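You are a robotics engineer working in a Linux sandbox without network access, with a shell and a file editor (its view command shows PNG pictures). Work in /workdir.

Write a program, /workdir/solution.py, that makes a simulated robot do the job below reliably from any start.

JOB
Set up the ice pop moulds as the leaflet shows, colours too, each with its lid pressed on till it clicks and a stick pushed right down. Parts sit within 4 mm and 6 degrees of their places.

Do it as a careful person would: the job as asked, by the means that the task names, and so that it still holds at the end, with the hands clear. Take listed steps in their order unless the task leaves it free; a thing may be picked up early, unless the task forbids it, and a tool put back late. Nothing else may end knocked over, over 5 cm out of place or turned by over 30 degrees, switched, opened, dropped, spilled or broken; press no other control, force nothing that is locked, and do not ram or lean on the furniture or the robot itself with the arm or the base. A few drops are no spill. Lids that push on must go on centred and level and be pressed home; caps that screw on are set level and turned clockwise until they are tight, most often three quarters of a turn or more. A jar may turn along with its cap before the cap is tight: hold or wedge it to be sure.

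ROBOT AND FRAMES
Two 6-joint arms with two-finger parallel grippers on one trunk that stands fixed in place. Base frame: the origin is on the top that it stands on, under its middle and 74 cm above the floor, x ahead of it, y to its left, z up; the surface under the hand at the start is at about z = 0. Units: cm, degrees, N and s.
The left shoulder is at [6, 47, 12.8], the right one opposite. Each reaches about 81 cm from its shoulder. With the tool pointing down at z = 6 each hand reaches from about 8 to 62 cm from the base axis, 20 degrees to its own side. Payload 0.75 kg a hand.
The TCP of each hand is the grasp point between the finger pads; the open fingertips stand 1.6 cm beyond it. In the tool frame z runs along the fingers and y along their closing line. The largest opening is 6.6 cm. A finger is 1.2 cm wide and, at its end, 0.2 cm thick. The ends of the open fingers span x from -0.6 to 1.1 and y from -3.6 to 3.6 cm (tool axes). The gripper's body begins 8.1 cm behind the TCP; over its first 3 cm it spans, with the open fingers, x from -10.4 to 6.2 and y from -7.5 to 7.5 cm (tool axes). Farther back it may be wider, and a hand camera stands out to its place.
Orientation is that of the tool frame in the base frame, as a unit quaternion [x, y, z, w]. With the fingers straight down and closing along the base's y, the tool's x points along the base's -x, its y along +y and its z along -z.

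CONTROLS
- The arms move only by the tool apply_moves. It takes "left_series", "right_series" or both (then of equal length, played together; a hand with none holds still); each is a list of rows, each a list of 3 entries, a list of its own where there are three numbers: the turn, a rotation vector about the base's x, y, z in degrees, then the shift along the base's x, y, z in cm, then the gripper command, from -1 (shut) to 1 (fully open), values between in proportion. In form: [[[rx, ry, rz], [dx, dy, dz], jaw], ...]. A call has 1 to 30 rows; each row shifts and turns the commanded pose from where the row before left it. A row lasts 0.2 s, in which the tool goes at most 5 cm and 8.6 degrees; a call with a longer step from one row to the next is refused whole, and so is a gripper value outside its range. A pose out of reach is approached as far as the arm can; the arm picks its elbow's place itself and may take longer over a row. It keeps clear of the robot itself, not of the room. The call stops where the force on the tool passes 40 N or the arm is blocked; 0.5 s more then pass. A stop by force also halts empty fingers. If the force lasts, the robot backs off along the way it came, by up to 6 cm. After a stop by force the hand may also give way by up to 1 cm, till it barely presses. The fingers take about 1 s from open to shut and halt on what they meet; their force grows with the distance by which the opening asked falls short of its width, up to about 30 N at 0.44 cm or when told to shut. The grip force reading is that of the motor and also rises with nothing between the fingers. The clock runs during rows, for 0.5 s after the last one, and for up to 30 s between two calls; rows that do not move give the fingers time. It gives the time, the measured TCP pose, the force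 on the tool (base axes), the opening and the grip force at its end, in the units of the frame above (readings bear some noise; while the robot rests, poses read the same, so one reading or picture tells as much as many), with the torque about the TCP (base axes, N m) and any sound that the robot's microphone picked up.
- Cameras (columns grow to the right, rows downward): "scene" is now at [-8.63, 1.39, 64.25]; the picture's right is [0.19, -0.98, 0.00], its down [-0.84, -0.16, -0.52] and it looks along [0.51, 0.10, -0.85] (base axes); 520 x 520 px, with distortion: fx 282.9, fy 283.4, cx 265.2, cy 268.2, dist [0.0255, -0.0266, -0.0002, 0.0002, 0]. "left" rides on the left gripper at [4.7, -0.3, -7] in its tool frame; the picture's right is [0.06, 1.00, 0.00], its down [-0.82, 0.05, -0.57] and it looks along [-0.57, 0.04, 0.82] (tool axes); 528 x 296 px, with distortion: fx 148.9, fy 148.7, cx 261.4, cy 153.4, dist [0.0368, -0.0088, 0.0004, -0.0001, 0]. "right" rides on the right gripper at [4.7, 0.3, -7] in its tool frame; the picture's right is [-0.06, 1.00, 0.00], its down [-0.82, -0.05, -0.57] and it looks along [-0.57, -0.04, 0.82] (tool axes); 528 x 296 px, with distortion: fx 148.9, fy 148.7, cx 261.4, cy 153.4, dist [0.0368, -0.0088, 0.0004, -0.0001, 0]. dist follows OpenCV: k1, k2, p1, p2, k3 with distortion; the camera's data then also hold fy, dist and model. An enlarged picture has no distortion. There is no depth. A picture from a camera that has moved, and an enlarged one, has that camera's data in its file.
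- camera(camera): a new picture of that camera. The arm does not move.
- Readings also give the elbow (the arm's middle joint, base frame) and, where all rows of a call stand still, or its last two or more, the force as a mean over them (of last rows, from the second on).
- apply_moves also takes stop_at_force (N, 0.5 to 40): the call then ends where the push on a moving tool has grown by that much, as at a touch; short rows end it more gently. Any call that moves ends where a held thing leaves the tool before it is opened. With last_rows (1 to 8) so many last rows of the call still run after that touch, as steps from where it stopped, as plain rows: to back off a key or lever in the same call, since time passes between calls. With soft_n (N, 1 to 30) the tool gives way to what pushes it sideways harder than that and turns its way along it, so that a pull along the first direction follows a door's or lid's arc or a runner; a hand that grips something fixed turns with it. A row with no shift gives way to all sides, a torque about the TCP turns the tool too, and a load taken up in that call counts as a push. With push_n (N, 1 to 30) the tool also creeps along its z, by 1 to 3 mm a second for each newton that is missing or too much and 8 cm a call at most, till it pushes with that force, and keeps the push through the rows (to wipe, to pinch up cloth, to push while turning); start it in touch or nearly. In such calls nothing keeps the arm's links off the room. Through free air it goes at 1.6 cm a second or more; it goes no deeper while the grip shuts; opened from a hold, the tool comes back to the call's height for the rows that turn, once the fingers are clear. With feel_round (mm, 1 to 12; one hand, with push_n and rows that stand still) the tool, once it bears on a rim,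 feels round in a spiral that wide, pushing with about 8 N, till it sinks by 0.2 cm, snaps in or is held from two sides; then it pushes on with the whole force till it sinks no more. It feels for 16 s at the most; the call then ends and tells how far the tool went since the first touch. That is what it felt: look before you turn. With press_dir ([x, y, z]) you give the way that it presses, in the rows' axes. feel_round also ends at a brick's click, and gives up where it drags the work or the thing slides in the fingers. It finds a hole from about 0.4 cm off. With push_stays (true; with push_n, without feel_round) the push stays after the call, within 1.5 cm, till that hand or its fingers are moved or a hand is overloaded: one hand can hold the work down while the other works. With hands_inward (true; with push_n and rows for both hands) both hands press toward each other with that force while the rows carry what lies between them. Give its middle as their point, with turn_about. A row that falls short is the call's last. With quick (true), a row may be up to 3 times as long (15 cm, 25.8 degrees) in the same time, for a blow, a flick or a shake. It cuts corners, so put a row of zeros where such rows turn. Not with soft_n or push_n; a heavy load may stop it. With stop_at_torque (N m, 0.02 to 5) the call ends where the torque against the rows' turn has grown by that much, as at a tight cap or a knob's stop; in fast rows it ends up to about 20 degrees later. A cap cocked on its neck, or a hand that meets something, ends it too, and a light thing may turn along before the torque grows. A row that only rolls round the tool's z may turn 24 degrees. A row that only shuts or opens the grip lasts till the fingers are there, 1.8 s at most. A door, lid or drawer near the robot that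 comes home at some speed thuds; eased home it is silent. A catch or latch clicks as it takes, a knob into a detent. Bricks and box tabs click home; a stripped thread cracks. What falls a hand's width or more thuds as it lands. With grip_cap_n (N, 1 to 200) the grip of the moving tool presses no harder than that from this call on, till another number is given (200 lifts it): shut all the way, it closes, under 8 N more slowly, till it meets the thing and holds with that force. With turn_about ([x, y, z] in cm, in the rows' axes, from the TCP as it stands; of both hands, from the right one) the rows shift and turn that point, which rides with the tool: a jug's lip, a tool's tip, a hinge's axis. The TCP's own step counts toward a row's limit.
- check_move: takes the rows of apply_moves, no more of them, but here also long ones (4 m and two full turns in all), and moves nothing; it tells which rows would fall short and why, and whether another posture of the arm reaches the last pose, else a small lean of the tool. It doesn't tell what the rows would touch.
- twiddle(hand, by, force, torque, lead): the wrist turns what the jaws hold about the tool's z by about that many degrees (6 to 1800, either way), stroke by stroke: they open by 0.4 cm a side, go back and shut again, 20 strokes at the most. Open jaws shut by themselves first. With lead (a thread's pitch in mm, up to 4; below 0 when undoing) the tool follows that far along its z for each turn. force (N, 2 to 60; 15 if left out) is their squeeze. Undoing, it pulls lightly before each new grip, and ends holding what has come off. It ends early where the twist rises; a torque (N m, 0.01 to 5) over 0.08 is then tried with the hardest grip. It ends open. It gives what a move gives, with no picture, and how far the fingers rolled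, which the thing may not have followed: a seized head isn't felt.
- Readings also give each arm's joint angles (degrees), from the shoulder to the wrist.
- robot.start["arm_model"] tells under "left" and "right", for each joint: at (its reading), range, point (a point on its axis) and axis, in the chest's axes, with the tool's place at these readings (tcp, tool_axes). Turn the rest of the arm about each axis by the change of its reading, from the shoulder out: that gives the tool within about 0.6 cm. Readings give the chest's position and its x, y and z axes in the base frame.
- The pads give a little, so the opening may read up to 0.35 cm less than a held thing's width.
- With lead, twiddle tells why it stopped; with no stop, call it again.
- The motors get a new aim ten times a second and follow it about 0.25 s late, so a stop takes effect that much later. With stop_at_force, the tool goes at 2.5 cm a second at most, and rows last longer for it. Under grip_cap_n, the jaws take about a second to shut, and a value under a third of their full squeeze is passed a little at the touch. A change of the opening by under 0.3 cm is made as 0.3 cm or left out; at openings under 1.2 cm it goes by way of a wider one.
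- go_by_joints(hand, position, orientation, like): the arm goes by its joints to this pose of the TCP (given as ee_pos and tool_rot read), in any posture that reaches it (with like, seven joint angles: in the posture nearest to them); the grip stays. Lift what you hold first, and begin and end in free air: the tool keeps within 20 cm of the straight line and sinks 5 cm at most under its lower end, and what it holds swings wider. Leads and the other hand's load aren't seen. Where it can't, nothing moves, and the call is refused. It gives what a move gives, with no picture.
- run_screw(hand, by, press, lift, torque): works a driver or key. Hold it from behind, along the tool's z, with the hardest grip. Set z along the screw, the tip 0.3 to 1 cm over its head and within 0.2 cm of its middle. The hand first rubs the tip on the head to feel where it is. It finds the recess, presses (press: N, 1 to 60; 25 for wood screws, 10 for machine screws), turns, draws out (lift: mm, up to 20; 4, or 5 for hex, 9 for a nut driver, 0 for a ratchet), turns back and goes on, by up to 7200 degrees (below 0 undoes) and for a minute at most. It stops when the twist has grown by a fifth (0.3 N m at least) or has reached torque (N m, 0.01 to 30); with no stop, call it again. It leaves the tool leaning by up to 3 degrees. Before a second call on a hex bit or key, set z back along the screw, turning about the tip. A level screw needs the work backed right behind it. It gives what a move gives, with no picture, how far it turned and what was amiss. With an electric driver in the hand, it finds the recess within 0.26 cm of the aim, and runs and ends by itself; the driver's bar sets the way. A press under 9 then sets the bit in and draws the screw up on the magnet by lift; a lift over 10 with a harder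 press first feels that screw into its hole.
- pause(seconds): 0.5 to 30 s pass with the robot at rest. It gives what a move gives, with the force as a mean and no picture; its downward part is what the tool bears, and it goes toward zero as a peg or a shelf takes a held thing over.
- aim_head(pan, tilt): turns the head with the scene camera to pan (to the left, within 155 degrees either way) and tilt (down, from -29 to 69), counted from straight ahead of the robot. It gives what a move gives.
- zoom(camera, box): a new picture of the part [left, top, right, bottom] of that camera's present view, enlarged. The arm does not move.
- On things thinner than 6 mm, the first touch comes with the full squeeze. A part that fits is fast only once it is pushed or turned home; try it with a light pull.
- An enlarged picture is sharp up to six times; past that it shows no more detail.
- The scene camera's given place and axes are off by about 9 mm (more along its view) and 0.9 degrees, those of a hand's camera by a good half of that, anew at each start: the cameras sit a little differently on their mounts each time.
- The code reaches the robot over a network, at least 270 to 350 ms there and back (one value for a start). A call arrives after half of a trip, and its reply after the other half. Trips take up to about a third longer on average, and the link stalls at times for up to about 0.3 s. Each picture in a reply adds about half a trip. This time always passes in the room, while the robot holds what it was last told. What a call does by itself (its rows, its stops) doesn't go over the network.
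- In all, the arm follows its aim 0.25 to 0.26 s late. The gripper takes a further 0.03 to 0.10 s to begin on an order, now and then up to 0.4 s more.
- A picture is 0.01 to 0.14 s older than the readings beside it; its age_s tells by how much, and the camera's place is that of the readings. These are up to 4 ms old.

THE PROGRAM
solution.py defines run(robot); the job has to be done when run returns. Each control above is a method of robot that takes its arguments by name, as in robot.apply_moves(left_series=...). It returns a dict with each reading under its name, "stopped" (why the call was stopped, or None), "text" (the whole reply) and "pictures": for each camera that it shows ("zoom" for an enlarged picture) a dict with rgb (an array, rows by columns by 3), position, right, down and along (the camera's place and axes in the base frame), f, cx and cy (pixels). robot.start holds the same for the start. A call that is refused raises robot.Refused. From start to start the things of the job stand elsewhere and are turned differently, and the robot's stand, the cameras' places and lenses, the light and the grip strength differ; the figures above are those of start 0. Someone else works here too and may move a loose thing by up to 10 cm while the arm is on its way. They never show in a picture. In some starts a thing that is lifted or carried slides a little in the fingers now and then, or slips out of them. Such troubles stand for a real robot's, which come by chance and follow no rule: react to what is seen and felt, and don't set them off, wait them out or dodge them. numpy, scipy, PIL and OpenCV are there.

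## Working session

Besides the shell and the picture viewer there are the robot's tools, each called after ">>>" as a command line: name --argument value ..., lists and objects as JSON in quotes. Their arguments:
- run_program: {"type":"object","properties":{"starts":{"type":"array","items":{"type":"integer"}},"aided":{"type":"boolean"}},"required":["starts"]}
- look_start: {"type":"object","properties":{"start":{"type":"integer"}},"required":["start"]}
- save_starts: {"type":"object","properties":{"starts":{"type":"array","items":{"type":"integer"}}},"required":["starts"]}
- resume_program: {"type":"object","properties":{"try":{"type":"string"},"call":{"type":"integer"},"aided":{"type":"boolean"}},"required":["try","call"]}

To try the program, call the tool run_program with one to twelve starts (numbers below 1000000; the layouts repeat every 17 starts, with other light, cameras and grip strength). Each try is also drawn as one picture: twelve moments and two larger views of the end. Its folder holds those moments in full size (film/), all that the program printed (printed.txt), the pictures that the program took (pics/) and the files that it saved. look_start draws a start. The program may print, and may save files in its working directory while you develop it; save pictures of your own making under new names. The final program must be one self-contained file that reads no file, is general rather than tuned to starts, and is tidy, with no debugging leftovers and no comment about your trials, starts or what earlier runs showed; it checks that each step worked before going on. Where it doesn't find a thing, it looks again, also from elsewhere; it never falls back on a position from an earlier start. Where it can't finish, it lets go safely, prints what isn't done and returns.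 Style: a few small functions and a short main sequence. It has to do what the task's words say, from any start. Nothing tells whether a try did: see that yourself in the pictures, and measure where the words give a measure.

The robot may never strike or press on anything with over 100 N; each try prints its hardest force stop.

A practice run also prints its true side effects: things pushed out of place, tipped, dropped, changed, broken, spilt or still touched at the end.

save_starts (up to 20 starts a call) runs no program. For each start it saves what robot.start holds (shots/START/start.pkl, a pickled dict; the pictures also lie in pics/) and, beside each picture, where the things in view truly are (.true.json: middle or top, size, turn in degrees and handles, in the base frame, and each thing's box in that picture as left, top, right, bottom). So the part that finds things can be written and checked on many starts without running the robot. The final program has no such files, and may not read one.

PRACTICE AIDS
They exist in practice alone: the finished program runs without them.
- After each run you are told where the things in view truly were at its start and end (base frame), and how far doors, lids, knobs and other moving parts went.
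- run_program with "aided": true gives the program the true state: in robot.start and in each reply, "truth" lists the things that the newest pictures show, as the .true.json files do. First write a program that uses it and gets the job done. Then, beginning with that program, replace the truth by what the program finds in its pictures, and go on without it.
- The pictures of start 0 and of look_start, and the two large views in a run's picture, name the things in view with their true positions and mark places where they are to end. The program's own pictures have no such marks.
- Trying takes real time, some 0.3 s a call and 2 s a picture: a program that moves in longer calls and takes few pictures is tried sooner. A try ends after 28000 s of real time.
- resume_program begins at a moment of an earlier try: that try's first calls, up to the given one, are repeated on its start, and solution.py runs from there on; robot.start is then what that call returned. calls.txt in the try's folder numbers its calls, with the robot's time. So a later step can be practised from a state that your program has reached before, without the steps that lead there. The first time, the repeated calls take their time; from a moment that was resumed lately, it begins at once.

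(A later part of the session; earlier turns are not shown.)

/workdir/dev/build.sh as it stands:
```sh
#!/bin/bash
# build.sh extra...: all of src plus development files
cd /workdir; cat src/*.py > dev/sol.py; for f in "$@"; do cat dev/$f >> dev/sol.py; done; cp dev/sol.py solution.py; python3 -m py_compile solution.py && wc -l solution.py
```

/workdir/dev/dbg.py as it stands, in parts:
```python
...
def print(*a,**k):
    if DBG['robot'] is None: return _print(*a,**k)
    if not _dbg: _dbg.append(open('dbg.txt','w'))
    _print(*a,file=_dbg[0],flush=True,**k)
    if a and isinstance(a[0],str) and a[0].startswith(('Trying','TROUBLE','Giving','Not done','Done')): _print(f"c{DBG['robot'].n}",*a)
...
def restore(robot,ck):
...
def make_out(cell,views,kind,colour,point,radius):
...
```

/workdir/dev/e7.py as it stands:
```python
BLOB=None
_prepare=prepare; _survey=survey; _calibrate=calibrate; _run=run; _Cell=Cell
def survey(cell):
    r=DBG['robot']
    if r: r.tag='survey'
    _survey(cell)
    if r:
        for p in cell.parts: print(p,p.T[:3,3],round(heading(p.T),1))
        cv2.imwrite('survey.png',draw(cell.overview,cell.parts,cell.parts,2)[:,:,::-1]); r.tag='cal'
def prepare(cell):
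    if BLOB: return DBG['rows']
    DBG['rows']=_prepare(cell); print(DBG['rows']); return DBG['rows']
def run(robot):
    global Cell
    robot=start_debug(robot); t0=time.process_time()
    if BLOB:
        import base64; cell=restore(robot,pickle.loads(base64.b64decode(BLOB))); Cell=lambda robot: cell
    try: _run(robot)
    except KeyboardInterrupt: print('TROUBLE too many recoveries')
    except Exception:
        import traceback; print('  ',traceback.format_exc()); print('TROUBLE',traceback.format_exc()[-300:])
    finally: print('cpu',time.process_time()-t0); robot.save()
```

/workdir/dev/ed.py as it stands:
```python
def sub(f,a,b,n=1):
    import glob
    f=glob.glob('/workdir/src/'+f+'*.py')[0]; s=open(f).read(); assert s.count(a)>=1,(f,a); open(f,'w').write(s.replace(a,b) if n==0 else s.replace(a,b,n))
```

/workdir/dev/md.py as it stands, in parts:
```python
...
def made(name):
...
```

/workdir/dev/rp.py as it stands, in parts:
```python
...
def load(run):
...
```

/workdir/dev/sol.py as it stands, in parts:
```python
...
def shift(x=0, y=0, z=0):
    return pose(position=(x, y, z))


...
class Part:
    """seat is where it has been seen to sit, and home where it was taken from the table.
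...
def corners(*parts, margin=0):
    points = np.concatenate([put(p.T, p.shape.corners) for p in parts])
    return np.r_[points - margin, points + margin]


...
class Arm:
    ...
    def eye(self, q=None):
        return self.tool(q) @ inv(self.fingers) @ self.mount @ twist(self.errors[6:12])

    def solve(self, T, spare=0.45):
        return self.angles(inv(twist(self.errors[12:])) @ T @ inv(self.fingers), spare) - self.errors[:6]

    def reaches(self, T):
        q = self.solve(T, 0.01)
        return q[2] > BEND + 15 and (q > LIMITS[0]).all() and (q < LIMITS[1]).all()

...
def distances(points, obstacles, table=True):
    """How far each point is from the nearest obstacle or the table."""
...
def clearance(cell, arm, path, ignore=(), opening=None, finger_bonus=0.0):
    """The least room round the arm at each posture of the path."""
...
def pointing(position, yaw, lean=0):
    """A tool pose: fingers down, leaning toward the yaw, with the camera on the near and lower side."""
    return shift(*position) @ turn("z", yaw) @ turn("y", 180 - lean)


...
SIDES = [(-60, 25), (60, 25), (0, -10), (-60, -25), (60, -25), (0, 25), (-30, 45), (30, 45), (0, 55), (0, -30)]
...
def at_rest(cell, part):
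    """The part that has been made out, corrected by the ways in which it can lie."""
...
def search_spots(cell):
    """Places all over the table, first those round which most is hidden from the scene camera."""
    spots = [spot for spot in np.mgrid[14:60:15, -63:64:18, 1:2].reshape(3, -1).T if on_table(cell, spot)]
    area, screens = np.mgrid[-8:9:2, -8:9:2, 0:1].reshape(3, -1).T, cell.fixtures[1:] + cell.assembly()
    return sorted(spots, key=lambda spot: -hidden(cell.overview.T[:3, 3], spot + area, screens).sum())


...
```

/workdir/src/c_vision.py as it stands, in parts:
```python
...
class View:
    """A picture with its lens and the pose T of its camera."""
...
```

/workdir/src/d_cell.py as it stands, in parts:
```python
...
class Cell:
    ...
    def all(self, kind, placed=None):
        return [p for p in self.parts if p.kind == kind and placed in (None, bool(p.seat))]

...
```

```bash
cd /workdir/dev; cat > p.py <<'EOF'
from ed import sub
sub('i_', '''    borne = distances(np.r_[corners(part), [part.middle]], cell.parts).min() < (3 if kind == "holder" else 1.2)
''', '''    borne = distances(np.linspace(corners(part), part.middle, 9).reshape(-1, 3), cell.parts).min() < 1.2
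''')
EOF
python3 p.py; ./build.sh dbg.py e7.py
cat > v1.py <<'EOF'
from rp import *
import glob
class R: start={}
for f in sorted(glob.glob('/workdir/runs/*/made.pkl')):
    run=os.path.dirname(f); MM=pickle.load(open(f,'rb'))
    for i,M in enumerate(MM):
        if M['found'] is None: continue
        try: cell=restore(R,M['ck'])
        except Exception as e: print(run,e); continue
        part=Part(M['kind'],M['colour'],M['found'])
        print(run[-12:],i+1,part,part.middle,round(distances(np.linspace(corners(part), part.middle, 9).reshape(-1, 3), cell.parts).min(),2))
EOF
python3 v1.py
cat > v2.py <<'EOF'
from rp import *
import sys
class R: start={}
run='/workdir/runs/'+sys.argv[1]; MM=pickle.load(open(run+'/made.pkl','rb')); L={l['n']:l for l in pickle.load(open(run+'/log.pkl','rb'))}
for i in map(int,sys.argv[2:]):
    M=MM[i-1]; cell=restore(R,M['ck']); views=[]
    for n,T,g in M['views']:
        v=View(L[n]['pic'],g,L[n]['cam']); v.T=T; views.append(v)
    p=make_out(cell,views,M['kind'],M['colour'],M['point'],M['radius']); print(i,M['point'],p and p.middle)
EOF
python3 v2.py 037_start531 1 2 3 4 22; grep -n "made out\|MADE" ../runs/037_start531/dbg.txt | head -8
```

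```text
1976 solution.py
024_start244 1 pink mould [17.99 65.85  3.75] 0.3
024_start244 2 green mould [30.87 36.14  1.96] -0.2
024_start244 3 white lid [30.45 -4.48  1.05] 0.0
024_start244 4 wood stick [7.64 0.11 3.22] -0.13
024_start244 5 wood stick [8.46 5.2  0.16] -0.1
024_start244 6 wood stick [18.11  6.32  0.17] -0.06
024_start244 7 wood stick [18.09  0.44  0.44] -0.07
024_start244 8 wood stick [23.89 -6.21  0.32] 0.09
024_start244 10 wood stick [25.42 -4.06  0.73] 0.01
024_start247 19 wood stick [ 51.72 -69.25  10.15] 9.6
024_start247 39 wood stick [55.6  -6.05  6.24] 0.54
024_start247 59 wood stick [55.55 -6.06  6.31] 0.61
024_start247 60 wood stick [23.87 -1.46  0.05] -0.18
024_start247 61 wood stick [8.36 3.81 1.47] 0.96
024_start247 64 wood stick [18.04 -5.82  0.38] -0.14
024_start247 68 wood stick [ 21.04 -21.57   0.22] -0.01
024_start247 71 wood stick [17.99 -3.89  0.15] -0.12
024_start300 4 blue holder [60.01 -9.57  1.2 ] 0.0
024_start301 1 white lid [ 25.33 -31.8    1.05] 0.0
024_start303 1 wood stick [ 11.89 -14.63   0.06] -0.19
024_start304 1 white lid [ 42.88 -27.17   1.05] 0.0
024_start304 2 white lid [ 39.4  -17.28   1.05] 0.0
024_start305 8 white lid [ 14.62 -60.05   1.05] 0.0
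025_start244 1 pink mould [18.04 65.83  3.75] 0.3
025_start244 3 blue holder [58.33  8.32  1.2 ] 0.0
025_start244 4 wood stick [ 15.17 -12.16   0.42] 0.3
025_start247 1 green mould [30.68 28.06  1.05] -0.21
025_start247 2 green mould [16.66 32.83  0.91] -0.37
025_start303 1 white lid [ 19.18 -12.69   1.05] 0.0
025_start307 1 white lid [ 38.94 -13.86   1.05] 0.0
027_start247 1 green mould [37.05 27.84  1.02] -0.26
027_start247 2 green mould [22.37 32.73  1.04] -0.25
028_start244 1 wood stick [ 15.13 -12.22   0.32] 0.22
028_start244 2 wood stick [ 15.2  -12.1    0.32] 0.2
029_start244 1 wood stick [ 20.67 -10.53   0.28] 0.18
030_start403 1 wood stick [ 50.28 -17.62   8.75] 1.33
030_start407 12 white lid [ 14.89 -59.8    1.05] 0.0
030_start407 13 wood stick [ 31.36 -26.72   0.2 ] 0.1
030_start409 1 white lid [ 29.07 -13.6    1.05] 0.0
030_start410 1 wood stick [ 47.44 -19.52   8.79] 0.32
030_start410 2 wood stick [ 45.77 -16.54   6.29] 0.59
030_start410 3 wood stick [ 47.43 -19.52   8.3 ] 0.13
030_start411 1 white lid [ 26.64 -10.5    1.05] 0.0
033_start412 1 white lid [ 18.2  -12.87   1.05] 0.0
033_start414 1 pink mould [16.92 65.03  3.75] 0.3
033_start417 1 blue holder [56.83  8.52  1.2 ] 0.0
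033_start417 2 wood stick [ 17.07 -15.45   0.12] 0.01
033_start421 1 white lid [ 13.65 -10.07   1.05] 0.0
033_start424 10 white lid [ 13.84 -59.85   1.05] 0.0
033_start431 1 pink mould [19.73 66.05  3.75] 0.3
033_start431 2 white lid [ 19.49 -16.78   1.05] 0.0
035_start502 1 white lid [ 17.15 -32.09   1.05] 0.0
035_start505 1 wood stick [ 50.29 -19.41   6.3 ] -1.47
035_start510 1 wood stick [ 25.1  -29.2    0.22] 0.11
035_start511 1 blue holder [57.13  0.2   1.2 ] 0.0
036_start509 1 white lid [ 15.91 -58.6    1.05] 0.0
036_start514 1 blue holder [54.29 -2.38  1.2 ] 0.0
036_start516 1 pink mould [17.9  66.42  3.75] 0.3
037_start524 1 blue holder [55.74  0.06  1.2 ] 0.0
037_start524 2 yellow mould [20.09 26.89  1.13] -0.1
037_start526 81 white lid [16.03 49.52  4.11] 1.53
037_start526 95 white lid [15.84 49.44  4.21] 1.78
037_start529 1 white lid [ 34.23 -25.49   1.05] 0.0
037_start531 22 blue holder [23.62  4.98  6.3 ] 0.17
   made out blue holder 101 0.53 [28.06  4.37  6.23] [ 0.01 -0.    1.  ] 0
1 [36.85  3.73  2.  ] None
   made out blue holder 673 0.95 [23.62  4.86  6.29] [ 0. -0.  1.] 0
2 [23.77  4.8   2.  ] [23.62  4.86  6.29]
   made out blue holder 612 0.95 [23.65  4.89  6.28] [0.01 0.   1.  ] 0
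3 [25.73 12.08  2.  ] [23.65  4.89  6.28]
   made out blue holder 188 0.65 [30.33  4.06  4.44] [-0.01  0.   -1.  ] 0
4 [36.86  3.52  2.  ] None
   made out blue holder 538 0.94 [23.62  4.99  6.3 ] [ 0. -0.  1.] 0
22 [25.78 -2.74  2.  ] [23.62  4.99  6.3 ]
61:   made out blue holder 1 0.23 [34.48  0.67  6.98] [-0.76  0.11 -0.64] 0
62:   MADE 1 c 107 None cpu 6.5
63:   made out blue holder 56 0.45 [23.69  4.64  8.65] [-0.08 -0.73  0.68] 0
64:   MADE 2 c 114 None cpu 6.1
65:   made out blue holder 2 0.52 [25.95 11.73  2.62] [ 0.11  0.99 -0.1 ] 0
66:   MADE 3 c 123 None cpu 7.9
67:   made out blue holder 2 0.25 [31.93 -0.39  4.63] [ 0.08  0.73 -0.68] 0
68:   MADE 4 c 129 None cpu 7.7
```

```bash
cd /workdir/dev; cat > p.py <<'EOF'
from ed import sub
sub('i_', '''    known = any(norm(p.middle - part.middle) < 1.5 for p in cell.all(kind))
''', '''    part = at_rest(cell, part)
    known = any(norm(p.middle - part.middle) < 1.5 for p in cell.all(kind))
''')
sub('i_', "return at_rest(cell, part) if score > 40", "return part if score > 40")
EOF
python3 p.py; ./build.sh dbg.py e7.py
cat > v3.py <<'EOF'
from rp import *
import sys
class R: start={}
for name,i in (('037_start526',1),('036_start516',1),('033_start417',2)):
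    run='/workdir/runs/'+name; MM=pickle.load(open(run+'/made.pkl','rb')); M=MM[i-1]; cell=restore(R,M['ck'])
    print(name)
    for point in search_spots(cell):
        back = shift(20 / 2 - 9, 0, -20); out=''
        for arm in sorted(cell.arms, key=lambda arm: norm(point - arm.shoulder)):
            x, y, _ = point - arm.shoulder
            poses = [(yaw,lean,pointing(point, np.degrees(np.arctan2(y, x)) + yaw, lean) @ back) for yaw, lean in SIDES]
            goals = [(a,b,arm.solve(T)) for a,b,T in poses if arm.reaches(T)]
            goals = [(a,b,arm.eye(q)[:3,3].round().tolist()) for a,b,q in goals if clearance(cell, arm, [q], opening=6.6)[0] > 2]
            out+=f' {arm.name} {len(goals)} {goals[:1]}'
            if len(goals)>1: break
        print(point,out)
EOF
python3 v3.py
```

```text
1977 solution.py
037_start526
[14 63  1]  left 7 [(-60, 25, [-2.0, 62.0, 23.0])]
[ 14 -63   1]  right 7 [(-60, 25, [23.0, -50.0, 23.0])]
[14 -9  1]  right 7 [(-60, 25, [-1.0, -14.0, 23.0])]
[29  9  1]  left 8 [(-60, 25, [37.0, 23.0, 23.0])]
[44  9  1]  left 5 [(-60, 25, [48.0, 25.0, 23.0])]
[14  9  1]  left 7 [(-60, 25, [26.0, 20.0, 23.0])]
[29 -9  1]  right 6 [(-60, 25, [14.0, -8.0, 23.0])]
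[ 14 -27   1]  right 7 [(-60, 25, [-1.0, -29.0, 23.0])]
[14 27  1]  left 7 [(-60, 25, [24.0, 40.0, 23.0])]
[ 29 -63   1]  right 7 [(-60, 25, [31.0, -48.0, 23.0])]
[ 29 -45   1]  right 7 [(-60, 25, [20.0, -32.0, 23.0])]
[ 29 -27   1]  right 7 [(-60, 25, [15.0, -22.0, 23.0])]
[29 27  1]  left 7 [(-60, 25, [32.0, 43.0, 23.0])]
[29 45  1]  left 7 [(-60, 25, [22.0, 59.0, 23.0])]
[29 63  1]  left 7 [(-60, 25, [14.0, 70.0, 23.0])]
[ 44 -63   1]  right 8 [(-60, 25, [42.0, -48.0, 23.0])]
[ 44 -45   1]  right 8 [(-60, 25, [36.0, -32.0, 23.0])]
[ 44 -27   1]  right 8 [(-60, 25, [31.0, -19.0, 23.0])]
[44 -9  1]  right 5 [(-60, 25, [29.0, -5.0, 23.0])]
[44 27  1]  left 8 [(-60, 25, [43.0, 43.0, 23.0])]
[44 45  1]  left 8 [(-60, 25, [36.0, 59.0, 23.0])]
[44 63  1]  left 8 [(-60, 25, [31.0, 73.0, 23.0])]
[ 59 -63   1]  right 4 [(-60, 25, [56.0, -48.0, 23.0])]
[ 59 -45   1]  right 5 [(-60, 25, [51.0, -32.0, 23.0])]
[ 59 -27   1]  right 5 [(-60, 25, [47.0, -17.0, 23.0])]
[59 -9  1]  right 3 [(0, 25, [46.0, -18.0, 23.0])]
[59  9  1]  left 3 [(0, 25, [46.0, 18.0, 23.0])]
[59 27  1]  left 5 [(-60, 25, [56.0, 43.0, 23.0])]
[59 45  1]  left 5 [(-60, 25, [51.0, 59.0, 23.0])]
[59 63  1]  left 5 [(-60, 25, [47.0, 74.0, 23.0])]
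036_start516
[ 14 -63   1]  right 7 [(-60, 25, [23.0, -50.0, 23.0])]
[14 63  1]  left 6 [(-60, 25, [-1.0, 61.0, 23.0])]
[29  9  1]  left 8 [(-60, 25, [36.0, 23.0, 23.0])]
[29 27  1]  left 7 [(-60, 25, [31.0, 42.0, 23.0])]
[44 27  1]  left 8 [(-60, 25, [43.0, 42.0, 23.0])]
[14  9  1]  left 7 [(-60, 25, [25.0, 20.0, 23.0])]
[ 14 -27   1]  right 7 [(-60, 25, [-2.0, -29.0, 23.0])]
[14 -9  1]  right 7 [(-60, 25, [-1.0, -14.0, 23.0])]
[14 27  1]  left 7 [(-60, 25, [23.0, 40.0, 23.0])]
[ 29 -63   1]  right 7 [(-60, 25, [31.0, -47.0, 23.0])]
[ 29 -45   1]  right 7 [(-60, 25, [20.0, -32.0, 23.0])]
[ 29 -27   1]  right 7 [(-60, 25, [14.0, -21.0, 23.0])]
[29 -9  1]  right 8 [(-60, 25, [13.0, -8.0, 23.0])]
[29 45  1]  left 7 [(-60, 25, [22.0, 59.0, 23.0])]
[29 63  1]  left 7 [(-60, 25, [15.0, 69.0, 23.0])]
[ 44 -63   1]  right 8 [(-60, 25, [42.0, -47.0, 23.0])]
[ 44 -45   1]  right 8 [(-60, 25, [36.0, -31.0, 23.0])]
[ 44 -27   1]  right 8 [(-60, 25, [31.0, -18.0, 23.0])]
[44 -9  1]  right 5 [(-60, 25, [29.0, -5.0, 23.0])]
[44  9  1]  left 5 [(-60, 25, [47.0, 24.0, 23.0])]
[44 45  1]  left 8 [(-60, 25, [36.0, 58.0, 23.0])]
[44 63  1]  left 8 [(-60, 25, [31.0, 72.0, 23.0])]
[ 59 -63   1]  right 5 [(-60, 25, [56.0, -47.0, 23.0])]
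[ 59 -45   1]  right 5 [(-60, 25, [51.0, -31.0, 23.0])]
[ 59 -27   1]  right 5 [(-60, 25, [47.0, -17.0, 23.0])]
[59 -9  1]  right 2 [(0, 25, [46.0, -18.0, 23.0])]
[59  9  1]  left 3 [(0, 25, [46.0, 17.0, 23.0])]
[59 27  1]  left 5 [(-60, 25, [56.0, 42.0, 23.0])]
[59 45  1]  left 5 [(-60, 25, [51.0, 58.0, 23.0])]
[59 63  1]  left 3 [(0, 25, [44.0, 58.0, 23.0])]
033_start417
[29  9  1]  left 8 [(-60, 25, [36.0, 24.0, 24.0])]
[ 14 -63   1]  right 7 [(-60, 25, [23.0, -49.0, 23.0])]
[14 63  1]  left 7 [(-60, 25, [-2.0, 61.0, 24.0])]
[14  9  1]  left 7 [(-60, 25, [26.0, 20.0, 24.0])]
[44  9  1]  left 4 [(-60, 25, [48.0, 25.0, 24.0])]
[29 27  1]  left 7 [(-60, 25, [31.0, 43.0, 24.0])]
[14 -9  1]  right 7 [(-60, 25, [-2.0, -15.0, 23.0])]
[44 27  1]  left 8 [(-60, 25, [43.0, 43.0, 24.0])]
[ 14 -27   1]  right 7 [(-60, 25, [-2.0, -30.0, 23.0])]
[14 27  1]  left 7 [(-60, 25, [24.0, 40.0, 24.0])]
[ 29 -63   1]  right 7 [(-60, 25, [30.0, -46.0, 23.0])]
[ 29 -45   1]  right 7 [(-60, 25, [19.0, -32.0, 23.0])]
[ 29 -27   1]  right 7 [(-60, 25, [13.0, -22.0, 23.0])]
[29 -9  1]  right 6 [(-60, 25, [12.0, -9.0, 23.0])]
[29 45  1]  left 7 [(-60, 25, [21.0, 60.0, 24.0])]
[29 63  1]  left 7 [(-60, 25, [14.0, 69.0, 24.0])]
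[ 44 -63   1]  right 8 [(-60, 25, [41.0, -47.0, 23.0])]
[ 44 -45   1]  right 8 [(-60, 25, [35.0, -31.0, 23.0])]
[ 44 -27   1]  right 8 [(-60, 25, [30.0, -19.0, 23.0])]
[44 -9  1]  right 5 [(-60, 25, [28.0, -5.0, 23.0])]
[44 45  1]  left 8 [(-60, 25, [36.0, 59.0, 24.0])]
[44 63  1]  left 8 [(-60, 25, [31.0, 72.0, 24.0])]
[ 59 -63   1]  right 5 [(-60, 25, [55.0, -47.0, 23.0])]
[ 59 -45   1]  right 5 [(-60, 25, [50.0, -31.0, 23.0])]
[ 59 -27   1]  right 5 [(-60, 25, [46.0, -17.0, 23.0])]
[59 -9  1]  right 3 [(0, 25, [46.0, -19.0, 23.0])]
[59  9  1]  left 2 [(0, 25, [45.0, 18.0, 24.0])]
[59 27  1]  left 4 [(60, 25, [47.0, 16.0, 24.0])]
[59 45  1]  left 5 [(-60, 25, [51.0, 59.0, 24.0])]
[59 63  1]  left 5 [(-60, 25, [47.0, 74.0, 24.0])]
```

```bash
cd /workdir; cp -r src bak/src_038; python3 -c "
for s in (543,560,577,533,550,532,534,535,536,537,538,539): print(s,s%17,end='; ')"
```

```text
543 16; 560 16; 577 16; 533 6; 550 6; 532 5; 534 7; 535 8; 536 9; 537 10; 538 11; 539 12; 
```

>>> run_program --starts '[543,560,577,533,550,532,534,535,536,537,538,539]'

```text
start 543: the program ran to its end; ended at 1169 s after 613 calls; force stops 0; side effects: none; picture: runs/038_start543/film.png
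truly, at the start (base frame, cm): ice pop mould stand middle [23.3, -2.7, 3.1], turned -6.0 degrees; mould holder middle [55.5, -20.7, 1.2], turned -60.0 degrees; pink ice pop mould middle [20.3, 17.7, 3.6], turned 163.0 degrees; yellow ice pop mould middle [33.2, 9.0, 3.6], turned -20.0 degrees; green ice pop mould middle [29.9, 14.9, 3.6], turned 163.0 degrees; green ice pop mould middle [43.1, 10.0, 3.6], turned 88.0 degrees; pink ice pop mould middle [31.2, 23.2, 3.6], turned 8.0 degrees; yellow ice pop mould middle [36.8, -14.2, 3.6], turned -3.0 degrees; ice pop stick middle [49.9, -38.6, 6.3], turned -81.0 degrees; ice pop stick middle [50.7, -41.9, 6.3], turned -81.0 degrees; ice pop stick middle [51.2, -45.3, 6.3], turned -81.0 degrees; ice pop stick middle [51.5, -48.7, 6.3], turned -81.0 degrees; ice pop stick middle [52.3, -52.0, 6.3], turned -81.0 degrees; ice pop stick middle [52.9, -55.3, 6.3], turned -81.0 degrees; mould lid middle [35.7, -28.0, 1.1], turned -108.0 degrees; mould lid middle [29.8, -46.3, 1.1], turned -62.0 degrees
truly, at the end (base frame, cm): ice pop mould stand middle [23.3, -2.7, 3.1], turned -6.0 degrees; mould holder middle [23.4, -2.7, 6.2], turned -6.0 degrees; pink ice pop mould middle [16.8, 1.3, 4.4], turned -6.0 degrees; yellow ice pop mould middle [29.6, -6.9, 4.4], turned 174.0 degrees; green ice pop mould middle [30.4, -0.1, 4.4], turned 174.0 degrees; green ice pop mould middle [16.2, -5.5, 4.4], turned 174.0 degrees; pink ice pop mould middle [23.0, -6.2, 4.4], turned -6.0 degrees; yellow ice pop mould middle [23.6, 0.6, 4.4], turned 174.0 degrees; ice pop stick middle [16.2, -5.5, 6.9], turned -6.0 degrees; ice pop stick middle [23.0, -6.3, 6.9], turned 175.0 degrees; ice pop stick middle [16.9, 1.2, 6.9], turned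 -5.0 degrees; ice pop stick middle [23.6, 0.5, 6.9], turned 174.0 degrees; ice pop stick middle [30.3, -0.1, 6.9], turned 173.0 degrees; mould lid middle [23.6, 0.6, 8.5], turned -6.0 degrees; mould lid middle [29.6, -6.9, 8.5], turned 174.0 degrees; mould lid middle [16.2, -5.5, 8.5], turned -6.0 degrees
c613 Done: six moulds stand in the holder with lids and sticks.

start 560: the program ran to its end; ended at 1398 s after 681 calls; force stops 0; side effects: none; picture: runs/038_start560/film.png
truly, at the start (base frame, cm): ice pop mould stand middle [23.3, -2.7, 3.1], turned -6.0 degrees; mould holder middle [55.5, -20.7, 1.2], turned -60.0 degrees; pink ice pop mould middle [20.3, 17.7, 3.6], turned 163.0 degrees; yellow ice pop mould middle [33.2, 9.0, 3.6], turned -20.0 degrees; green ice pop mould middle [29.9, 14.9, 3.6], turned 163.0 degrees; green ice pop mould middle [43.1, 10.0, 3.6], turned 88.0 degrees; pink ice pop mould middle [31.2, 23.2, 3.6], turned 8.0 degrees; yellow ice pop mould middle [36.8, -14.2, 3.6], turned -3.0 degrees; ice pop stick middle [49.9, -38.6, 6.3], turned -81.0 degrees; ice pop stick middle [50.7, -41.9, 6.3], turned -81.0 degrees; ice pop stick middle [51.2, -45.3, 6.3], turned -81.0 degrees; ice pop stick middle [51.5, -48.7, 6.3], turned -81.0 degrees; ice pop stick middle [52.3, -52.0, 6.3], turned -81.0 degrees; ice pop stick middle [52.9, -55.3, 6.3], turned -81.0 degrees; mould lid middle [35.7, -28.0, 1.1], turned -108.0 degrees; mould lid middle [29.8, -46.3, 1.1], turned -62.0 degrees
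truly, at the end (base frame, cm): ice pop mould stand middle [23.3, -2.7, 3.1], turned -6.0 degrees; mould holder middle [23.2, -2.7, 6.2], turned -6.0 degrees; pink ice pop mould middle [16.9, 1.3, 4.4], turned 174.0 degrees; yellow ice pop mould middle [23.6, 0.6, 4.4], turned 174.0 degrees; green ice pop mould middle [16.1, -5.5, 4.4], turned -6.0 degrees; green ice pop mould middle [30.4, -0.1, 4.4], turned 174.0 degrees; pink ice pop mould middle [22.8, -6.2, 4.4], turned 174.0 degrees; yellow ice pop mould middle [29.5, -6.9, 4.4], turned 174.0 degrees; ice pop stick middle [16.1, -5.6, 6.9], turned 174.0 degrees; ice pop stick middle [22.7, -6.2, 6.9], turned -6.0 degrees; ice pop stick middle [16.8, 1.3, 6.9], turned -6.0 degrees; ice pop stick middle [23.6, 0.6, 6.9], turned 174.0 degrees; mould lid middle [30.4, -0.1, 8.5], turned -5.0 degrees; mould lid middle [29.5, -6.9, 8.5], turned -6.0 degrees; mould lid middle [16.1, -5.5, 8.5], turned -6.0 degrees; mould lid middle [23.6, 0.6, 8.5], turned 174.0 degrees
c681 Done: six moulds stand in the holder with lids and sticks.

start 577: the program ran to its end; ended at 1330 s after 673 calls; force stops 0; side effects: none; picture: runs/038_start577/film.png
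truly, at the start (base frame, cm): ice pop mould stand middle [23.3, -2.7, 3.1], turned -6.0 degrees; mould holder middle [55.5, -20.7, 1.2], turned -60.0 degrees; pink ice pop mould middle [20.3, 17.7, 3.6], turned 163.0 degrees; yellow ice pop mould middle [33.2, 9.0, 3.6], turned -20.0 degrees; green ice pop mould middle [29.9, 14.9, 3.6], turned 163.0 degrees; green ice pop mould middle [43.1, 10.0, 3.6], turned 88.0 degrees; pink ice pop mould middle [31.2, 23.2, 3.6], turned 8.0 degrees; yellow ice pop mould middle [36.8, -14.2, 3.6], turned -3.0 degrees; ice pop stick middle [49.9, -38.6, 6.3], turned -81.0 degrees; ice pop stick middle [50.7, -41.9, 6.3], turned -81.0 degrees; ice pop stick middle [51.2, -45.3, 6.3], turned -81.0 degrees; ice pop stick middle [51.5, -48.7, 6.3], turned -81.0 degrees; ice pop stick middle [52.3, -52.0, 6.3], turned -81.0 degrees; ice pop stick middle [52.9, -55.3, 6.3], turned -81.0 degrees; mould lid middle [35.7, -28.0, 1.1], turned -108.0 degrees; mould lid middle [29.8, -46.3, 1.1], turned -62.0 degrees
truly, at the end (base frame, cm): ice pop mould stand middle [23.3, -2.7, 3.1], turned -6.0 degrees; mould holder middle [23.3, -2.7, 6.2], turned -6.0 degrees; pink ice pop mould middle [16.9, 1.4, 4.4], turned 173.0 degrees; yellow ice pop mould middle [23.6, 0.7, 4.4], turned -6.0 degrees; green ice pop mould middle [16.2, -5.5, 4.4], turned 174.0 degrees; green ice pop mould middle [30.5, -0.1, 4.4], turned 174.0 degrees; pink ice pop mould middle [22.9, -6.2, 4.4], turned -6.0 degrees; yellow ice pop mould middle [29.6, -6.8, 4.4], turned 174.0 degrees; ice pop stick middle [16.2, -5.6, 6.9], turned 174.0 degrees; ice pop stick middle [22.9, -6.3, 6.9], turned 174.0 degrees; ice pop stick middle [16.9, 1.5, 6.9], turned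 -6.0 degrees; ice pop stick middle [23.6, 0.6, 6.9], turned 174.0 degrees; ice pop stick middle [30.5, -0.2, 6.9], turned 174.0 degrees; mould lid middle [16.9, 1.4, 8.5], turned -7.0 degrees; mould lid middle [29.6, -6.8, 8.5], turned -6.0 degrees; mould lid middle [16.2, -5.5, 8.5], turned -6.0 degrees
c310 Trying again: the fingers did not get hold of the white lid.
c673 Done: six moulds stand in the holder with lids and sticks.

start 533: the program ran to its end; ended at 1630 s after 849 calls; force stops 0; side effects: none; picture: runs/038_start533/film.png
truly, at the start (base frame, cm): ice pop mould stand middle [29.9, 18.8, 3.1], turned -131.0 degrees; mould holder middle [57.4, 9.2, 1.2], turned -10.0 degrees; pink ice pop mould middle [18.1, 65.8, 3.6], turned 25.0 degrees; yellow ice pop mould middle [23.8, 42.0, 3.6], turned 97.0 degrees; green ice pop mould middle [30.6, 43.8, 3.6], turned 126.0 degrees; green ice pop mould middle [37.7, 44.3, 3.6], turned -162.0 degrees; pink ice pop mould middle [31.9, 50.4, 3.6], turned -83.0 degrees; yellow ice pop mould middle [39.6, 37.6, 3.6], turned -10.0 degrees; ice pop stick middle [51.8, -4.5, 6.3], turned -96.0 degrees; ice pop stick middle [51.7, -7.9, 6.3], turned -96.0 degrees; ice pop stick middle [51.3, -11.2, 6.3], turned -96.0 degrees; ice pop stick middle [50.7, -14.6, 6.3], turned -96.0 degrees; ice pop stick middle [50.6, -18.0, 6.3], turned -96.0 degrees; ice pop stick middle [50.2, -21.4, 6.3], turned -96.0 degrees; mould lid middle [14.7, -5.5, 1.1], turned -108.0 degrees; mould lid middle [20.8, -9.5, 1.1], turned -116.0 degrees
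truly, at the end (base frame, cm): ice pop mould stand middle [30.0, 18.7, 3.1], turned -131.0 degrees; mould holder middle [29.9, 18.8, 6.2], turned -131.0 degrees; pink ice pop mould middle [27.4, 21.2, 4.4], turned 49.0 degrees; yellow ice pop mould middle [22.8, 16.0, 4.4], turned 49.0 degrees; green ice pop mould middle [31.8, 26.4, 4.4], turned 49.0 degrees; green ice pop mould middle [28.1, 11.4, 4.4], turned -131.0 degrees; pink ice pop mould middle [36.9, 21.8, 4.4], turned -131.0 degrees; yellow ice pop mould middle [32.7, 16.6, 4.4], turned -131.0 degrees; ice pop stick middle [28.1, 11.4, 6.9], turned -131.0 degrees; ice pop stick middle [22.8, 16.0, 6.9], turned -131.0 degrees; ice pop stick middle [32.6, 16.7, 6.9], turned 49.0 degrees; ice pop stick middle [27.3, 21.2, 6.9], turned 48.0 degrees; ice pop stick middle [37.0, 21.9, 6.9], turned -131.0 degrees; ice pop stick middle [31.9, 26.4, 6.9], turned -131.0 degrees; mould lid middle [31.8, 26.4, 8.5], turned -131.0 degrees; mould lid middle [27.4, 21.2, 8.5], turned 48.0 degrees
c849 Done: six moulds stand in the holder with lids and sticks.

start 550: the program ran to its end; ended at 1592 s after 847 calls; force stops 0; side effects: none; picture: runs/038_start550/film.png
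truly, at the start (base frame, cm): ice pop mould stand middle [29.9, 18.8, 3.1], turned -131.0 degrees; mould holder middle [57.4, 9.2, 1.2], turned -10.0 degrees; pink ice pop mould middle [18.1, 65.8, 3.6], turned 25.0 degrees; yellow ice pop mould middle [23.8, 42.0, 3.6], turned 97.0 degrees; green ice pop mould middle [30.6, 43.8, 3.6], turned 126.0 degrees; green ice pop mould middle [37.7, 44.3, 3.6], turned -162.0 degrees; pink ice pop mould middle [31.9, 50.4, 3.6], turned -83.0 degrees; yellow ice pop mould middle [39.6, 37.6, 3.6], turned -10.0 degrees; ice pop stick middle [51.8, -4.4, 6.3], turned -96.0 degrees; ice pop stick middle [51.7, -7.9, 6.3], turned -96.0 degrees; ice pop stick middle [51.3, -11.2, 6.3], turned -96.0 degrees; ice pop stick middle [50.7, -14.6, 6.3], turned -96.0 degrees; ice pop stick middle [50.6, -18.0, 6.3], turned -96.0 degrees; ice pop stick middle [50.2, -21.4, 6.3], turned -96.0 degrees; mould lid middle [14.7, -5.5, 1.1], turned -108.0 degrees; mould lid middle [20.8, -9.5, 1.1], turned -116.0 degrees
truly, at the end (base frame, cm): ice pop mould stand middle [29.9, 18.8, 3.1], turned -131.0 degrees; mould holder middle [29.9, 18.9, 6.2], turned 49.0 degrees; pink ice pop mould middle [27.4, 21.0, 4.4], turned -131.0 degrees; yellow ice pop mould middle [22.8, 16.0, 4.4], turned 49.0 degrees; green ice pop mould middle [31.7, 26.3, 4.4], turned 49.0 degrees; green ice pop mould middle [28.0, 11.4, 4.4], turned -130.0 degrees; pink ice pop mould middle [36.8, 21.9, 4.4], turned -131.0 degrees; yellow ice pop mould middle [32.4, 16.7, 4.4], turned 49.0 degrees; ice pop stick middle [27.9, 11.4, 6.9], turned -130.0 degrees; ice pop stick middle [22.8, 16.0, 6.9], turned -130.0 degrees; ice pop stick middle [32.3, 16.7, 6.9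], turned -129.0 degrees; ice pop stick middle [27.3, 21.0, 6.9], turned 48.0 degrees; ice pop stick middle [36.8, 21.9, 6.9], turned -131.0 degrees; mould lid middle [31.7, 26.3, 8.5], turned -131.0 degrees; mould lid middle [27.4, 21.0, 8.5], turned 48.0 degrees; mould lid middle [22.8, 16.0, 8.5], turned -131.0 degrees
c847 Done: six moulds stand in the holder with lids and sticks.

start 532: the program ran to its end; ended at 1116 s after 627 calls; force stops 0; side effects: none; picture: runs/038_start532/film.png
truly, at the start (base frame, cm): ice pop mould stand middle [31.2, 5.9, 3.1], turned -91.0 degrees; mould holder middle [46.9, 4.1, 1.2], turned -92.0 degrees; pink ice pop mould middle [9.1, 32.6, 3.6], turned 139.0 degrees; yellow ice pop mould middle [16.2, 18.8, 3.6], turned 17.0 degrees; green ice pop mould middle [30.2, 29.4, 3.6], turned -87.0 degrees; green ice pop mould middle [44.8, 35.9, 3.6], turned -83.0 degrees; pink ice pop mould middle [43.1, 48.0, 3.6], turned -99.0 degrees; yellow ice pop mould middle [39.0, 26.1, 3.6], turned 50.0 degrees; ice pop stick middle [40.3, -23.0, 6.3], turned -83.0 degrees; ice pop stick middle [41.0, -26.3, 6.3], turned -83.0 degrees; ice pop stick middle [41.4, -29.7, 6.3], turned -83.0 degrees; ice pop stick middle [41.6, -33.1, 6.3], turned -83.0 degrees; ice pop stick middle [42.2, -36.5, 6.3], turned -83.0 degrees; ice pop stick middle [42.6, -39.8, 6.3], turned -83.0 degrees; mould lid middle [12.7, -1.6, 1.1], turned 71.0 degrees; mould lid middle [17.3, -22.2, 1.1], turned -111.0 degrees
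truly, at the end (base frame, cm): ice pop mould stand middle [31.2, 5.9, 3.1], turned -91.0 degrees; mould holder middle [31.3, 5.9, 6.2], turned -91.0 degrees; pink ice pop mould middle [27.9, 6.1, 4.4], turned -91.0 degrees; yellow ice pop mould middle [34.7, 5.9, 4.4], turned -91.0 degrees; green ice pop mould middle [34.5, -1.0, 4.4], turned 89.0 degrees; green ice pop mould middle [28.0, 12.8, 4.4], turned -90.0 degrees; pink ice pop mould middle [34.7, 12.8, 4.4], turned -91.0 degrees; yellow ice pop mould middle [27.8, -1.0, 4.4], turned 89.0 degrees; ice pop stick middle [27.8, -1.1, 6.9], turned -92.0 degrees; ice pop stick middle [34.5, -1.1, 6.9], turned -92.0 degrees; ice pop stick middle [27.9, 6.0, 6.9], turned -92.0 degrees; ice pop stick middle [34.7, 5.8, 6.9], turned -91.0 degrees; ice pop stick middle [28.0, 12.7, 6.9], turned -90.0 degrees; ice pop stick middle [34.7, 12.8, 6.9], turned -90.0 degrees; mould lid middle [34.7, 12.8, 8.5], turned 90.0 degrees; mould lid middle [34.5, -1.0, 8.5], turned 88.0 degrees
c627 Done: six moulds stand in the holder with lids and sticks.

start 534: the program ran to its end; ended at 1172 s after 650 calls; force stops 0; side effects: none; picture: runs/038_start534/film.png
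truly, at the start (base frame, cm): ice pop mould stand middle [22.9, -4.8, 3.1], turned -62.0 degrees; mould holder middle [53.6, -7.6, 1.2], turned 14.0 degrees; pink ice pop mould middle [26.6, 29.8, 3.6], turned 10.0 degrees; yellow ice pop mould middle [34.4, 14.2, 3.6], turned 86.0 degrees; green ice pop mould middle [24.0, 17.4, 3.6], turned -62.0 degrees; green ice pop mould middle [37.2, 24.8, 3.6], turned 169.0 degrees; pink ice pop mould middle [42.3, 31.5, 3.6], turned 123.0 degrees; yellow ice pop mould middle [42.6, 10.3, 3.6], turned -61.0 degrees; ice pop stick middle [58.2, -21.9, 6.3], turned -114.0 degrees; ice pop stick middle [57.0, -25.1, 6.3], turned -114.0 degrees; ice pop stick middle [55.7, -28.2, 6.3], turned -114.0 degrees; ice pop stick middle [54.1, -31.3, 6.3], turned -114.0 degrees; ice pop stick middle [52.9, -34.5, 6.3], turned -114.0 degrees; ice pop stick middle [51.6, -37.6, 6.3], turned -114.0 degrees; mould lid middle [27.4, -26.1, 1.1], turned -109.0 degrees; mould lid middle [19.7, -32.8, 1.1], turned -96.0 degrees
truly, at the end (base frame, cm): ice pop mould stand middle [22.9, -4.8, 3.1], turned -62.0 degrees; mould holder middle [22.9, -4.9, 6.2], turned 118.0 degrees; pink ice pop mould middle [22.6, 2.8, 4.4], turned -62.0 degrees; yellow ice pop mould middle [25.9, -3.4, 4.4], turned -62.0 degrees; green ice pop mould middle [16.7, -0.6, 4.4], turned -62.0 degrees; green ice pop mould middle [29.0, -9.3, 4.4], turned 118.0 degrees; pink ice pop mould middle [19.9, -6.5, 4.4], turned -62.0 degrees; yellow ice pop mould middle [23.1, -12.6, 4.4], turned -62.0 degrees; ice pop stick middle [23.1, -12.6, 6.9], turned -62.0 degrees; ice pop stick middle [20.0, -6.6, 6.9], turned 118.0 degrees; ice pop stick middle [28.9, -9.3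, 6.9], turned 118.0 degrees; ice pop stick middle [16.7, -0.6, 6.9], turned -62.0 degrees; ice pop stick middle [25.9, -3.5, 6.9], turned 117.0 degrees; ice pop stick middle [22.6, 2.8, 6.9], turned -61.0 degrees; mould lid middle [25.9, -3.4, 8.5], turned 117.0 degrees; mould lid middle [23.1, -12.6, 8.5], turned -62.0 degrees
c650 Done: six moulds stand in the holder with lids and sticks.

start 535: the program ran to its end; ended at 1043 s after 582 calls; force stops 0; side effects: none; picture: runs/038_start535/film.png
truly, at the start (base frame, cm): ice pop mould stand middle [19.9, 4.3, 3.1], turned -127.0 degrees; mould holder middle [48.0, 7.8, 1.2], turned -109.0 degrees; pink ice pop mould middle [10.7, 32.0, 3.6], turned -63.0 degrees; yellow ice pop mould middle [18.4, 25.4, 3.6], turned 7.0 degrees; green ice pop mould middle [26.7, 27.1, 3.6], turned -10.0 degrees; green ice pop mould middle [27.9, 40.5, 3.6], turned -143.0 degrees; pink ice pop mould middle [21.8, 46.2, 3.6], turned 100.0 degrees; yellow ice pop mould middle [49.5, 26.6, 3.6], turned -109.0 degrees; ice pop stick middle [50.5, -11.9, 6.3], turned -71.0 degrees; ice pop stick middle [51.8, -15.1, 6.3], turned -71.0 degrees; ice pop stick middle [52.9, -18.3, 6.3], turned -71.0 degrees; ice pop stick middle [53.8, -21.6, 6.3], turned -71.0 degrees; ice pop stick middle [55.1, -24.7, 6.3], turned -71.0 degrees; ice pop stick middle [56.2, -27.9, 6.3], turned -71.0 degrees; mould lid middle [29.5, -18.5, 1.1], turned -91.0 degrees; mould lid middle [20.3, -26.5, 1.1], turned -111.0 degrees
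truly, at the end (base frame, cm): ice pop mould stand middle [19.9, 4.3, 3.1], turned -127.0 degrees; mould holder middle [19.8, 4.3, 6.2], turned -127.0 degrees; pink ice pop mould middle [26.6, 7.8, 4.4], turned -128.0 degrees; yellow ice pop mould middle [13.0, 0.9, 4.4], turned 53.0 degrees; green ice pop mould middle [18.4, -3.3, 4.4], turned -128.0 degrees; green ice pop mould middle [21.2, 11.9, 4.4], turned -127.0 degrees; pink ice pop mould middle [17.2, 6.3, 4.4], turned -127.0 degrees; yellow ice pop mould middle [22.5, 2.3, 4.4], turned -127.0 degrees; ice pop stick middle [18.3, -3.3, 6.9], turned -128.0 degrees; ice pop stick middle [12.9, 0.8, 6.9], turned -127.0 degrees; ice pop stick middle [26.5, 7.7, 6.9], turned -128.0 degrees; ice pop stick middle [21.1, 12.0, 6.9], turned -127.0 degrees; ice pop stick middle [17.1, 6.3, 6.9], turned -127.0 degrees; ice pop stick middle [22.4, 2.2, 6.9], turned -127.0 degrees; mould lid middle [21.2, 11.9, 8.5], turned -127.0 degrees; mould lid middle [13.0, 0.9, 8.5], turned -127.0 degrees
c582 Done: six moulds stand in the holder with lids and sticks.

start 536: the program ran to its end; ended at 1204 s after 639 calls; force stops 0; side effects: none; picture: runs/038_start536/film.png
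truly, at the start (base frame, cm): ice pop mould stand middle [22.7, 9.8, 3.1], turned -151.0 degrees; mould holder middle [56.9, 9.4, 1.2], turned -19.0 degrees; pink ice pop mould middle [26.1, 60.4, 3.6], turned 91.0 degrees; yellow ice pop mould middle [15.4, 27.8, 3.6], turned -100.0 degrees; green ice pop mould middle [23.7, 31.0, 3.6], turned -74.0 degrees; green ice pop mould middle [34.9, 28.0, 3.6], turned 129.0 degrees; pink ice pop mould middle [27.0, 42.7, 3.6], turned -62.0 degrees; yellow ice pop mould middle [42.9, 36.4, 3.6], turned -78.0 degrees; ice pop stick middle [55.4, -5.9, 6.3], turned -82.0 degrees; ice pop stick middle [56.1, -9.2, 6.3], turned -82.0 degrees; ice pop stick middle [56.6, -12.6, 6.3], turned -82.0 degrees; ice pop stick middle [56.9, -16.0, 6.3], turned -82.0 degrees; ice pop stick middle [57.6, -19.3, 6.3], turned -82.0 degrees; ice pop stick middle [58.1, -22.7, 6.3], turned -82.0 degrees; mould lid middle [14.2, -8.7, 1.1], turned -72.0 degrees; mould lid middle [28.9, -20.9, 1.1], turned -103.0 degrees
truly, at the end (base frame, cm): ice pop mould stand middle [22.7, 9.8, 3.1], turned -151.0 degrees; mould holder middle [22.8, 9.9, 6.2], turned -151.0 degrees; pink ice pop mould middle [30.4, 10.4, 4.4], turned 30.0 degrees; yellow ice pop mould middle [15.1, 9.6, 4.4], turned -151.0 degrees; green ice pop mould middle [26.9, 16.2, 4.4], turned -151.0 degrees; green ice pop mould middle [18.5, 3.6, 4.4], turned 29.0 degrees; pink ice pop mould middle [21.0, 12.8, 4.4], turned 30.0 degrees; yellow ice pop mould middle [24.5, 7.0, 4.4], turned 29.0 degrees; ice pop stick middle [18.4, 3.6, 6.9], turned 29.0 degrees; ice pop stick middle [24.4, 7.0, 6.9], turned 29.0 degrees; ice pop stick middle [15.1, 9.6, 6.9], turned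 29.0 degrees; ice pop stick middle [21.1, 12.8, 6.9], turned -150.0 degrees; ice pop stick middle [26.9, 16.3, 6.9], turned -151.0 degrees; ice pop stick middle [30.3, 10.4, 6.9], turned -150.0 degrees; mould lid middle [26.9, 16.2, 8.5], turned -151.0 degrees; mould lid middle [24.5, 7.0, 8.5], turned -151.0 degrees
c371 Trying again: the fingers did not get hold of the wood stick.
c639 Done: six moulds stand in the holder with lids and sticks.

start 537: the program ran to its end; ended at 1201 s after 624 calls; force stops 0; side effects: none; picture: runs/038_start537/film.png
truly, at the start (base frame, cm): ice pop mould stand middle [20.7, 7.2, 3.1], turned 45.0 degrees; mould holder middle [48.8, 10.0, 1.2], turned -90.0 degrees; pink ice pop mould middle [27.5, 44.7, 3.6], turned -105.0 degrees; yellow ice pop mould middle [25.6, 25.6, 3.6], turned -88.0 degrees; green ice pop mould middle [19.7, 38.3, 3.6], turned -70.0 degrees; green ice pop mould middle [30.6, 36.5, 3.6], turned 2.0 degrees; pink ice pop mould middle [41.2, 49.7, 3.6], turned -64.0 degrees; yellow ice pop mould middle [33.0, 26.1, 3.6], turned -173.0 degrees; ice pop stick middle [42.2, -7.6, 6.3], turned -56.0 degrees; ice pop stick middle [44.2, -10.3, 6.3], turned -56.0 degrees; ice pop stick middle [46.1, -13.1, 6.3], turned -56.0 degrees; ice pop stick middle [47.8, -16.1, 6.3], turned -56.0 degrees; ice pop stick middle [49.9, -18.8, 6.3], turned -56.0 degrees; ice pop stick middle [51.8, -21.6, 6.3], turned -56.0 degrees; mould lid middle [19.3, -12.5, 1.1], turned -122.0 degrees; mould lid middle [27.3, -24.3, 1.1], turned -82.0 degrees
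truly, at the end (base frame, cm): ice pop mould stand middle [20.7, 7.2, 3.1], turned 45.0 degrees; mould holder middle [20.7, 7.3, 6.2], turned -135.0 degrees; pink ice pop mould middle [18.3, 9.7, 4.4], turned 44.0 degrees; yellow ice pop mould middle [23.1, 4.8, 4.4], turned -134.0 degrees; green ice pop mould middle [23.2, 14.4, 4.4], turned -135.0 degrees; green ice pop mould middle [18.2, 0.1, 4.4], turned 44.0 degrees; pink ice pop mould middle [27.9, 9.7, 4.4], turned -136.0 degrees; yellow ice pop mould middle [13.4, 4.9, 4.4], turned 44.0 degrees; ice pop stick middle [23.1, 14.4, 6.9], turned -134.0 degrees; ice pop stick middle [18.2, 0.2, 6.9], turned -135.0 degrees; ice pop stick middle [13.4, 4.9, 6.9], turned -136.0 degrees; ice pop stick middle [23.0, 4.8, 6.9], turned -135.0 degrees; ice pop stick middle [18.2, 9.8, 6.9], turned -135.0 degrees; ice pop stick middle [27.9, 9.7, 6.9], turned -136.0 degrees; mould lid middle [23.2, 14.4, 8.5], turned -134.0 degrees; mould lid middle [23.1, 4.8, 8.5], turned 46.0 degrees
c552 Trying again: the wood stick has slipped out of the fingers.
c624 Done: six moulds stand in the holder with lids and sticks.

start 538: the program ran to its end; ended at 1085 s after 586 calls; force stops 0; side effects: none; picture: runs/038_start538/film.png
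truly, at the start (base frame, cm): ice pop mould stand middle [28.2, 1.4, 3.1], turned -155.0 degrees; mould holder middle [60.5, -9.0, 1.2], turned 156.0 degrees; pink ice pop mould middle [14.5, 36.0, 3.6], turned 141.0 degrees; yellow ice pop mould middle [14.2, 18.0, 3.6], turned -91.0 degrees; green ice pop mould middle [23.1, 32.8, 3.6], turned 155.0 degrees; green ice pop mould middle [25.2, 18.4, 3.6], turned -112.0 degrees; pink ice pop mould middle [31.5, 36.9, 3.6], turned 37.0 degrees; yellow ice pop mould middle [40.7, 22.2, 3.6], turned -101.0 degrees; ice pop stick middle [49.7, -25.7, 6.3], turned -94.0 degrees; ice pop stick middle [49.8, -29.1, 6.3], turned -94.0 degrees; ice pop stick middle [49.5, -32.5, 6.3], turned -94.0 degrees; ice pop stick middle [49.1, -35.9, 6.3], turned -94.0 degrees; ice pop stick middle [49.1, -39.3, 6.3], turned -94.0 degrees; ice pop stick middle [48.9, -42.7, 6.3], turned -94.0 degrees; mould lid middle [22.2, -27.7, 1.1], turned 17.0 degrees; mould lid middle [28.0, -38.1, 1.1], turned -94.0 degrees
truly, at the end (base frame, cm): ice pop mould stand middle [28.2, 1.4, 3.1], turned -155.0 degrees; mould holder middle [28.2, 1.4, 6.2], turned -155.0 degrees; pink ice pop mould middle [26.7, 4.5, 4.4], turned 26.0 degrees; yellow ice pop mould middle [20.5, 1.5, 4.4], turned 26.0 degrees; green ice pop mould middle [33.0, 7.5, 4.4], turned -154.0 degrees; green ice pop mould middle [23.4, -4.7, 4.4], turned -154.0 degrees; pink ice pop mould middle [35.7, 1.3, 4.4], turned 26.0 degrees; yellow ice pop mould middle [29.6, -1.6, 4.4], turned -154.0 degrees; ice pop stick middle [23.4, -4.7, 6.9], turned -154.0 degrees; ice pop stick middle [20.4, 1.5, 6.9], turned -155.0 degrees; ice pop stick middle [29.5, -1.6, 6.9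], turned -154.0 degrees; ice pop stick middle [26.7, 4.5, 6.9], turned -154.0 degrees; ice pop stick middle [35.7, 1.2, 6.9], turned -154.0 degrees; ice pop stick middle [33.0, 7.4, 6.9], turned -154.0 degrees; mould lid middle [29.6, -1.6, 8.5], turned 26.0 degrees; mould lid middle [20.5, 1.5, 8.5], turned 26.0 degrees
c586 Done: six moulds stand in the holder with lids and sticks.

start 539: the program ran to its end; ended at 1222 s after 627 calls; force stops 0; side effects: none; picture: runs/038_start539/film.png
truly, at the start (base frame, cm): ice pop mould stand middle [18.5, 0.2, 3.1], turned -67.0 degrees; mould holder middle [41.7, 1.6, 1.2], turned -105.0 degrees; pink ice pop mould middle [30.1, 30.0, 3.6], turned 126.0 degrees; yellow ice pop mould middle [21.6, 23.7, 3.6], turned 150.0 degrees; green ice pop mould middle [36.1, 40.4, 3.6], turned 41.0 degrees; green ice pop mould middle [42.2, 30.3, 3.6], turned -48.0 degrees; pink ice pop mould middle [52.1, 32.9, 3.6], turned -31.0 degrees; yellow ice pop mould middle [34.7, 22.1, 3.6], turned 79.0 degrees; ice pop stick middle [50.6, -16.5, 6.3], turned -95.0 degrees; ice pop stick middle [50.6, -19.9, 6.3], turned -95.0 degrees; ice pop stick middle [50.3, -23.3, 6.3], turned -95.0 degrees; ice pop stick middle [49.7, -26.6, 6.3], turned -95.0 degrees; ice pop stick middle [49.7, -30.1, 6.3], turned -95.0 degrees; ice pop stick middle [49.3, -33.4, 6.3], turned -95.0 degrees; mould lid middle [21.6, -24.3, 1.1], turned -83.0 degrees; mould lid middle [28.5, -27.7, 1.1], turned -108.0 degrees
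truly, at the end (base frame, cm): ice pop mould stand middle [18.4, -0.1, 3.1], turned -67.0 degrees; mould holder middle [18.4, 0.0, 6.2], turned -68.0 degrees; pink ice pop mould middle [19.0, 7.7, 4.4], turned -68.0 degrees; yellow ice pop mould middle [17.8, -7.8, 4.4], turned -68.0 degrees; green ice pop mould middle [12.7, 4.9, 4.4], turned -67.0 degrees; green ice pop mould middle [24.1, -5.1, 4.4], turned 112.0 degrees; pink ice pop mould middle [15.3, -1.3, 4.4], turned -67.0 degrees; yellow ice pop mould middle [21.6, 1.3, 4.4], turned 114.0 degrees; ice pop stick middle [17.8, -7.8, 6.9], turned 112.0 degrees; ice pop stick middle [24.0, -5.2, 6.9], turned 113.0 degrees; ice pop stick middle [15.3, -1.4, 6.9], turned -66.0 degrees; ice pop stick middle [21.5, 1.2, 6.9], turned -66.0 degrees; ice pop stick middle [12.7, 4.9, 6.9], turned -67.0 degrees; ice pop stick middle [19.0, 7.8, 6.9], turned -67.0 degrees; mould lid middle [24.1, -5.1, 8.5], turned 113.0 degrees; mould lid middle [15.3, -1.3, 8.5], turned -67.0 degrees
c319 Trying again: the white lid has slipped out of the fingers.
c627 Done: six moulds stand in the holder with lids and sticks.
```

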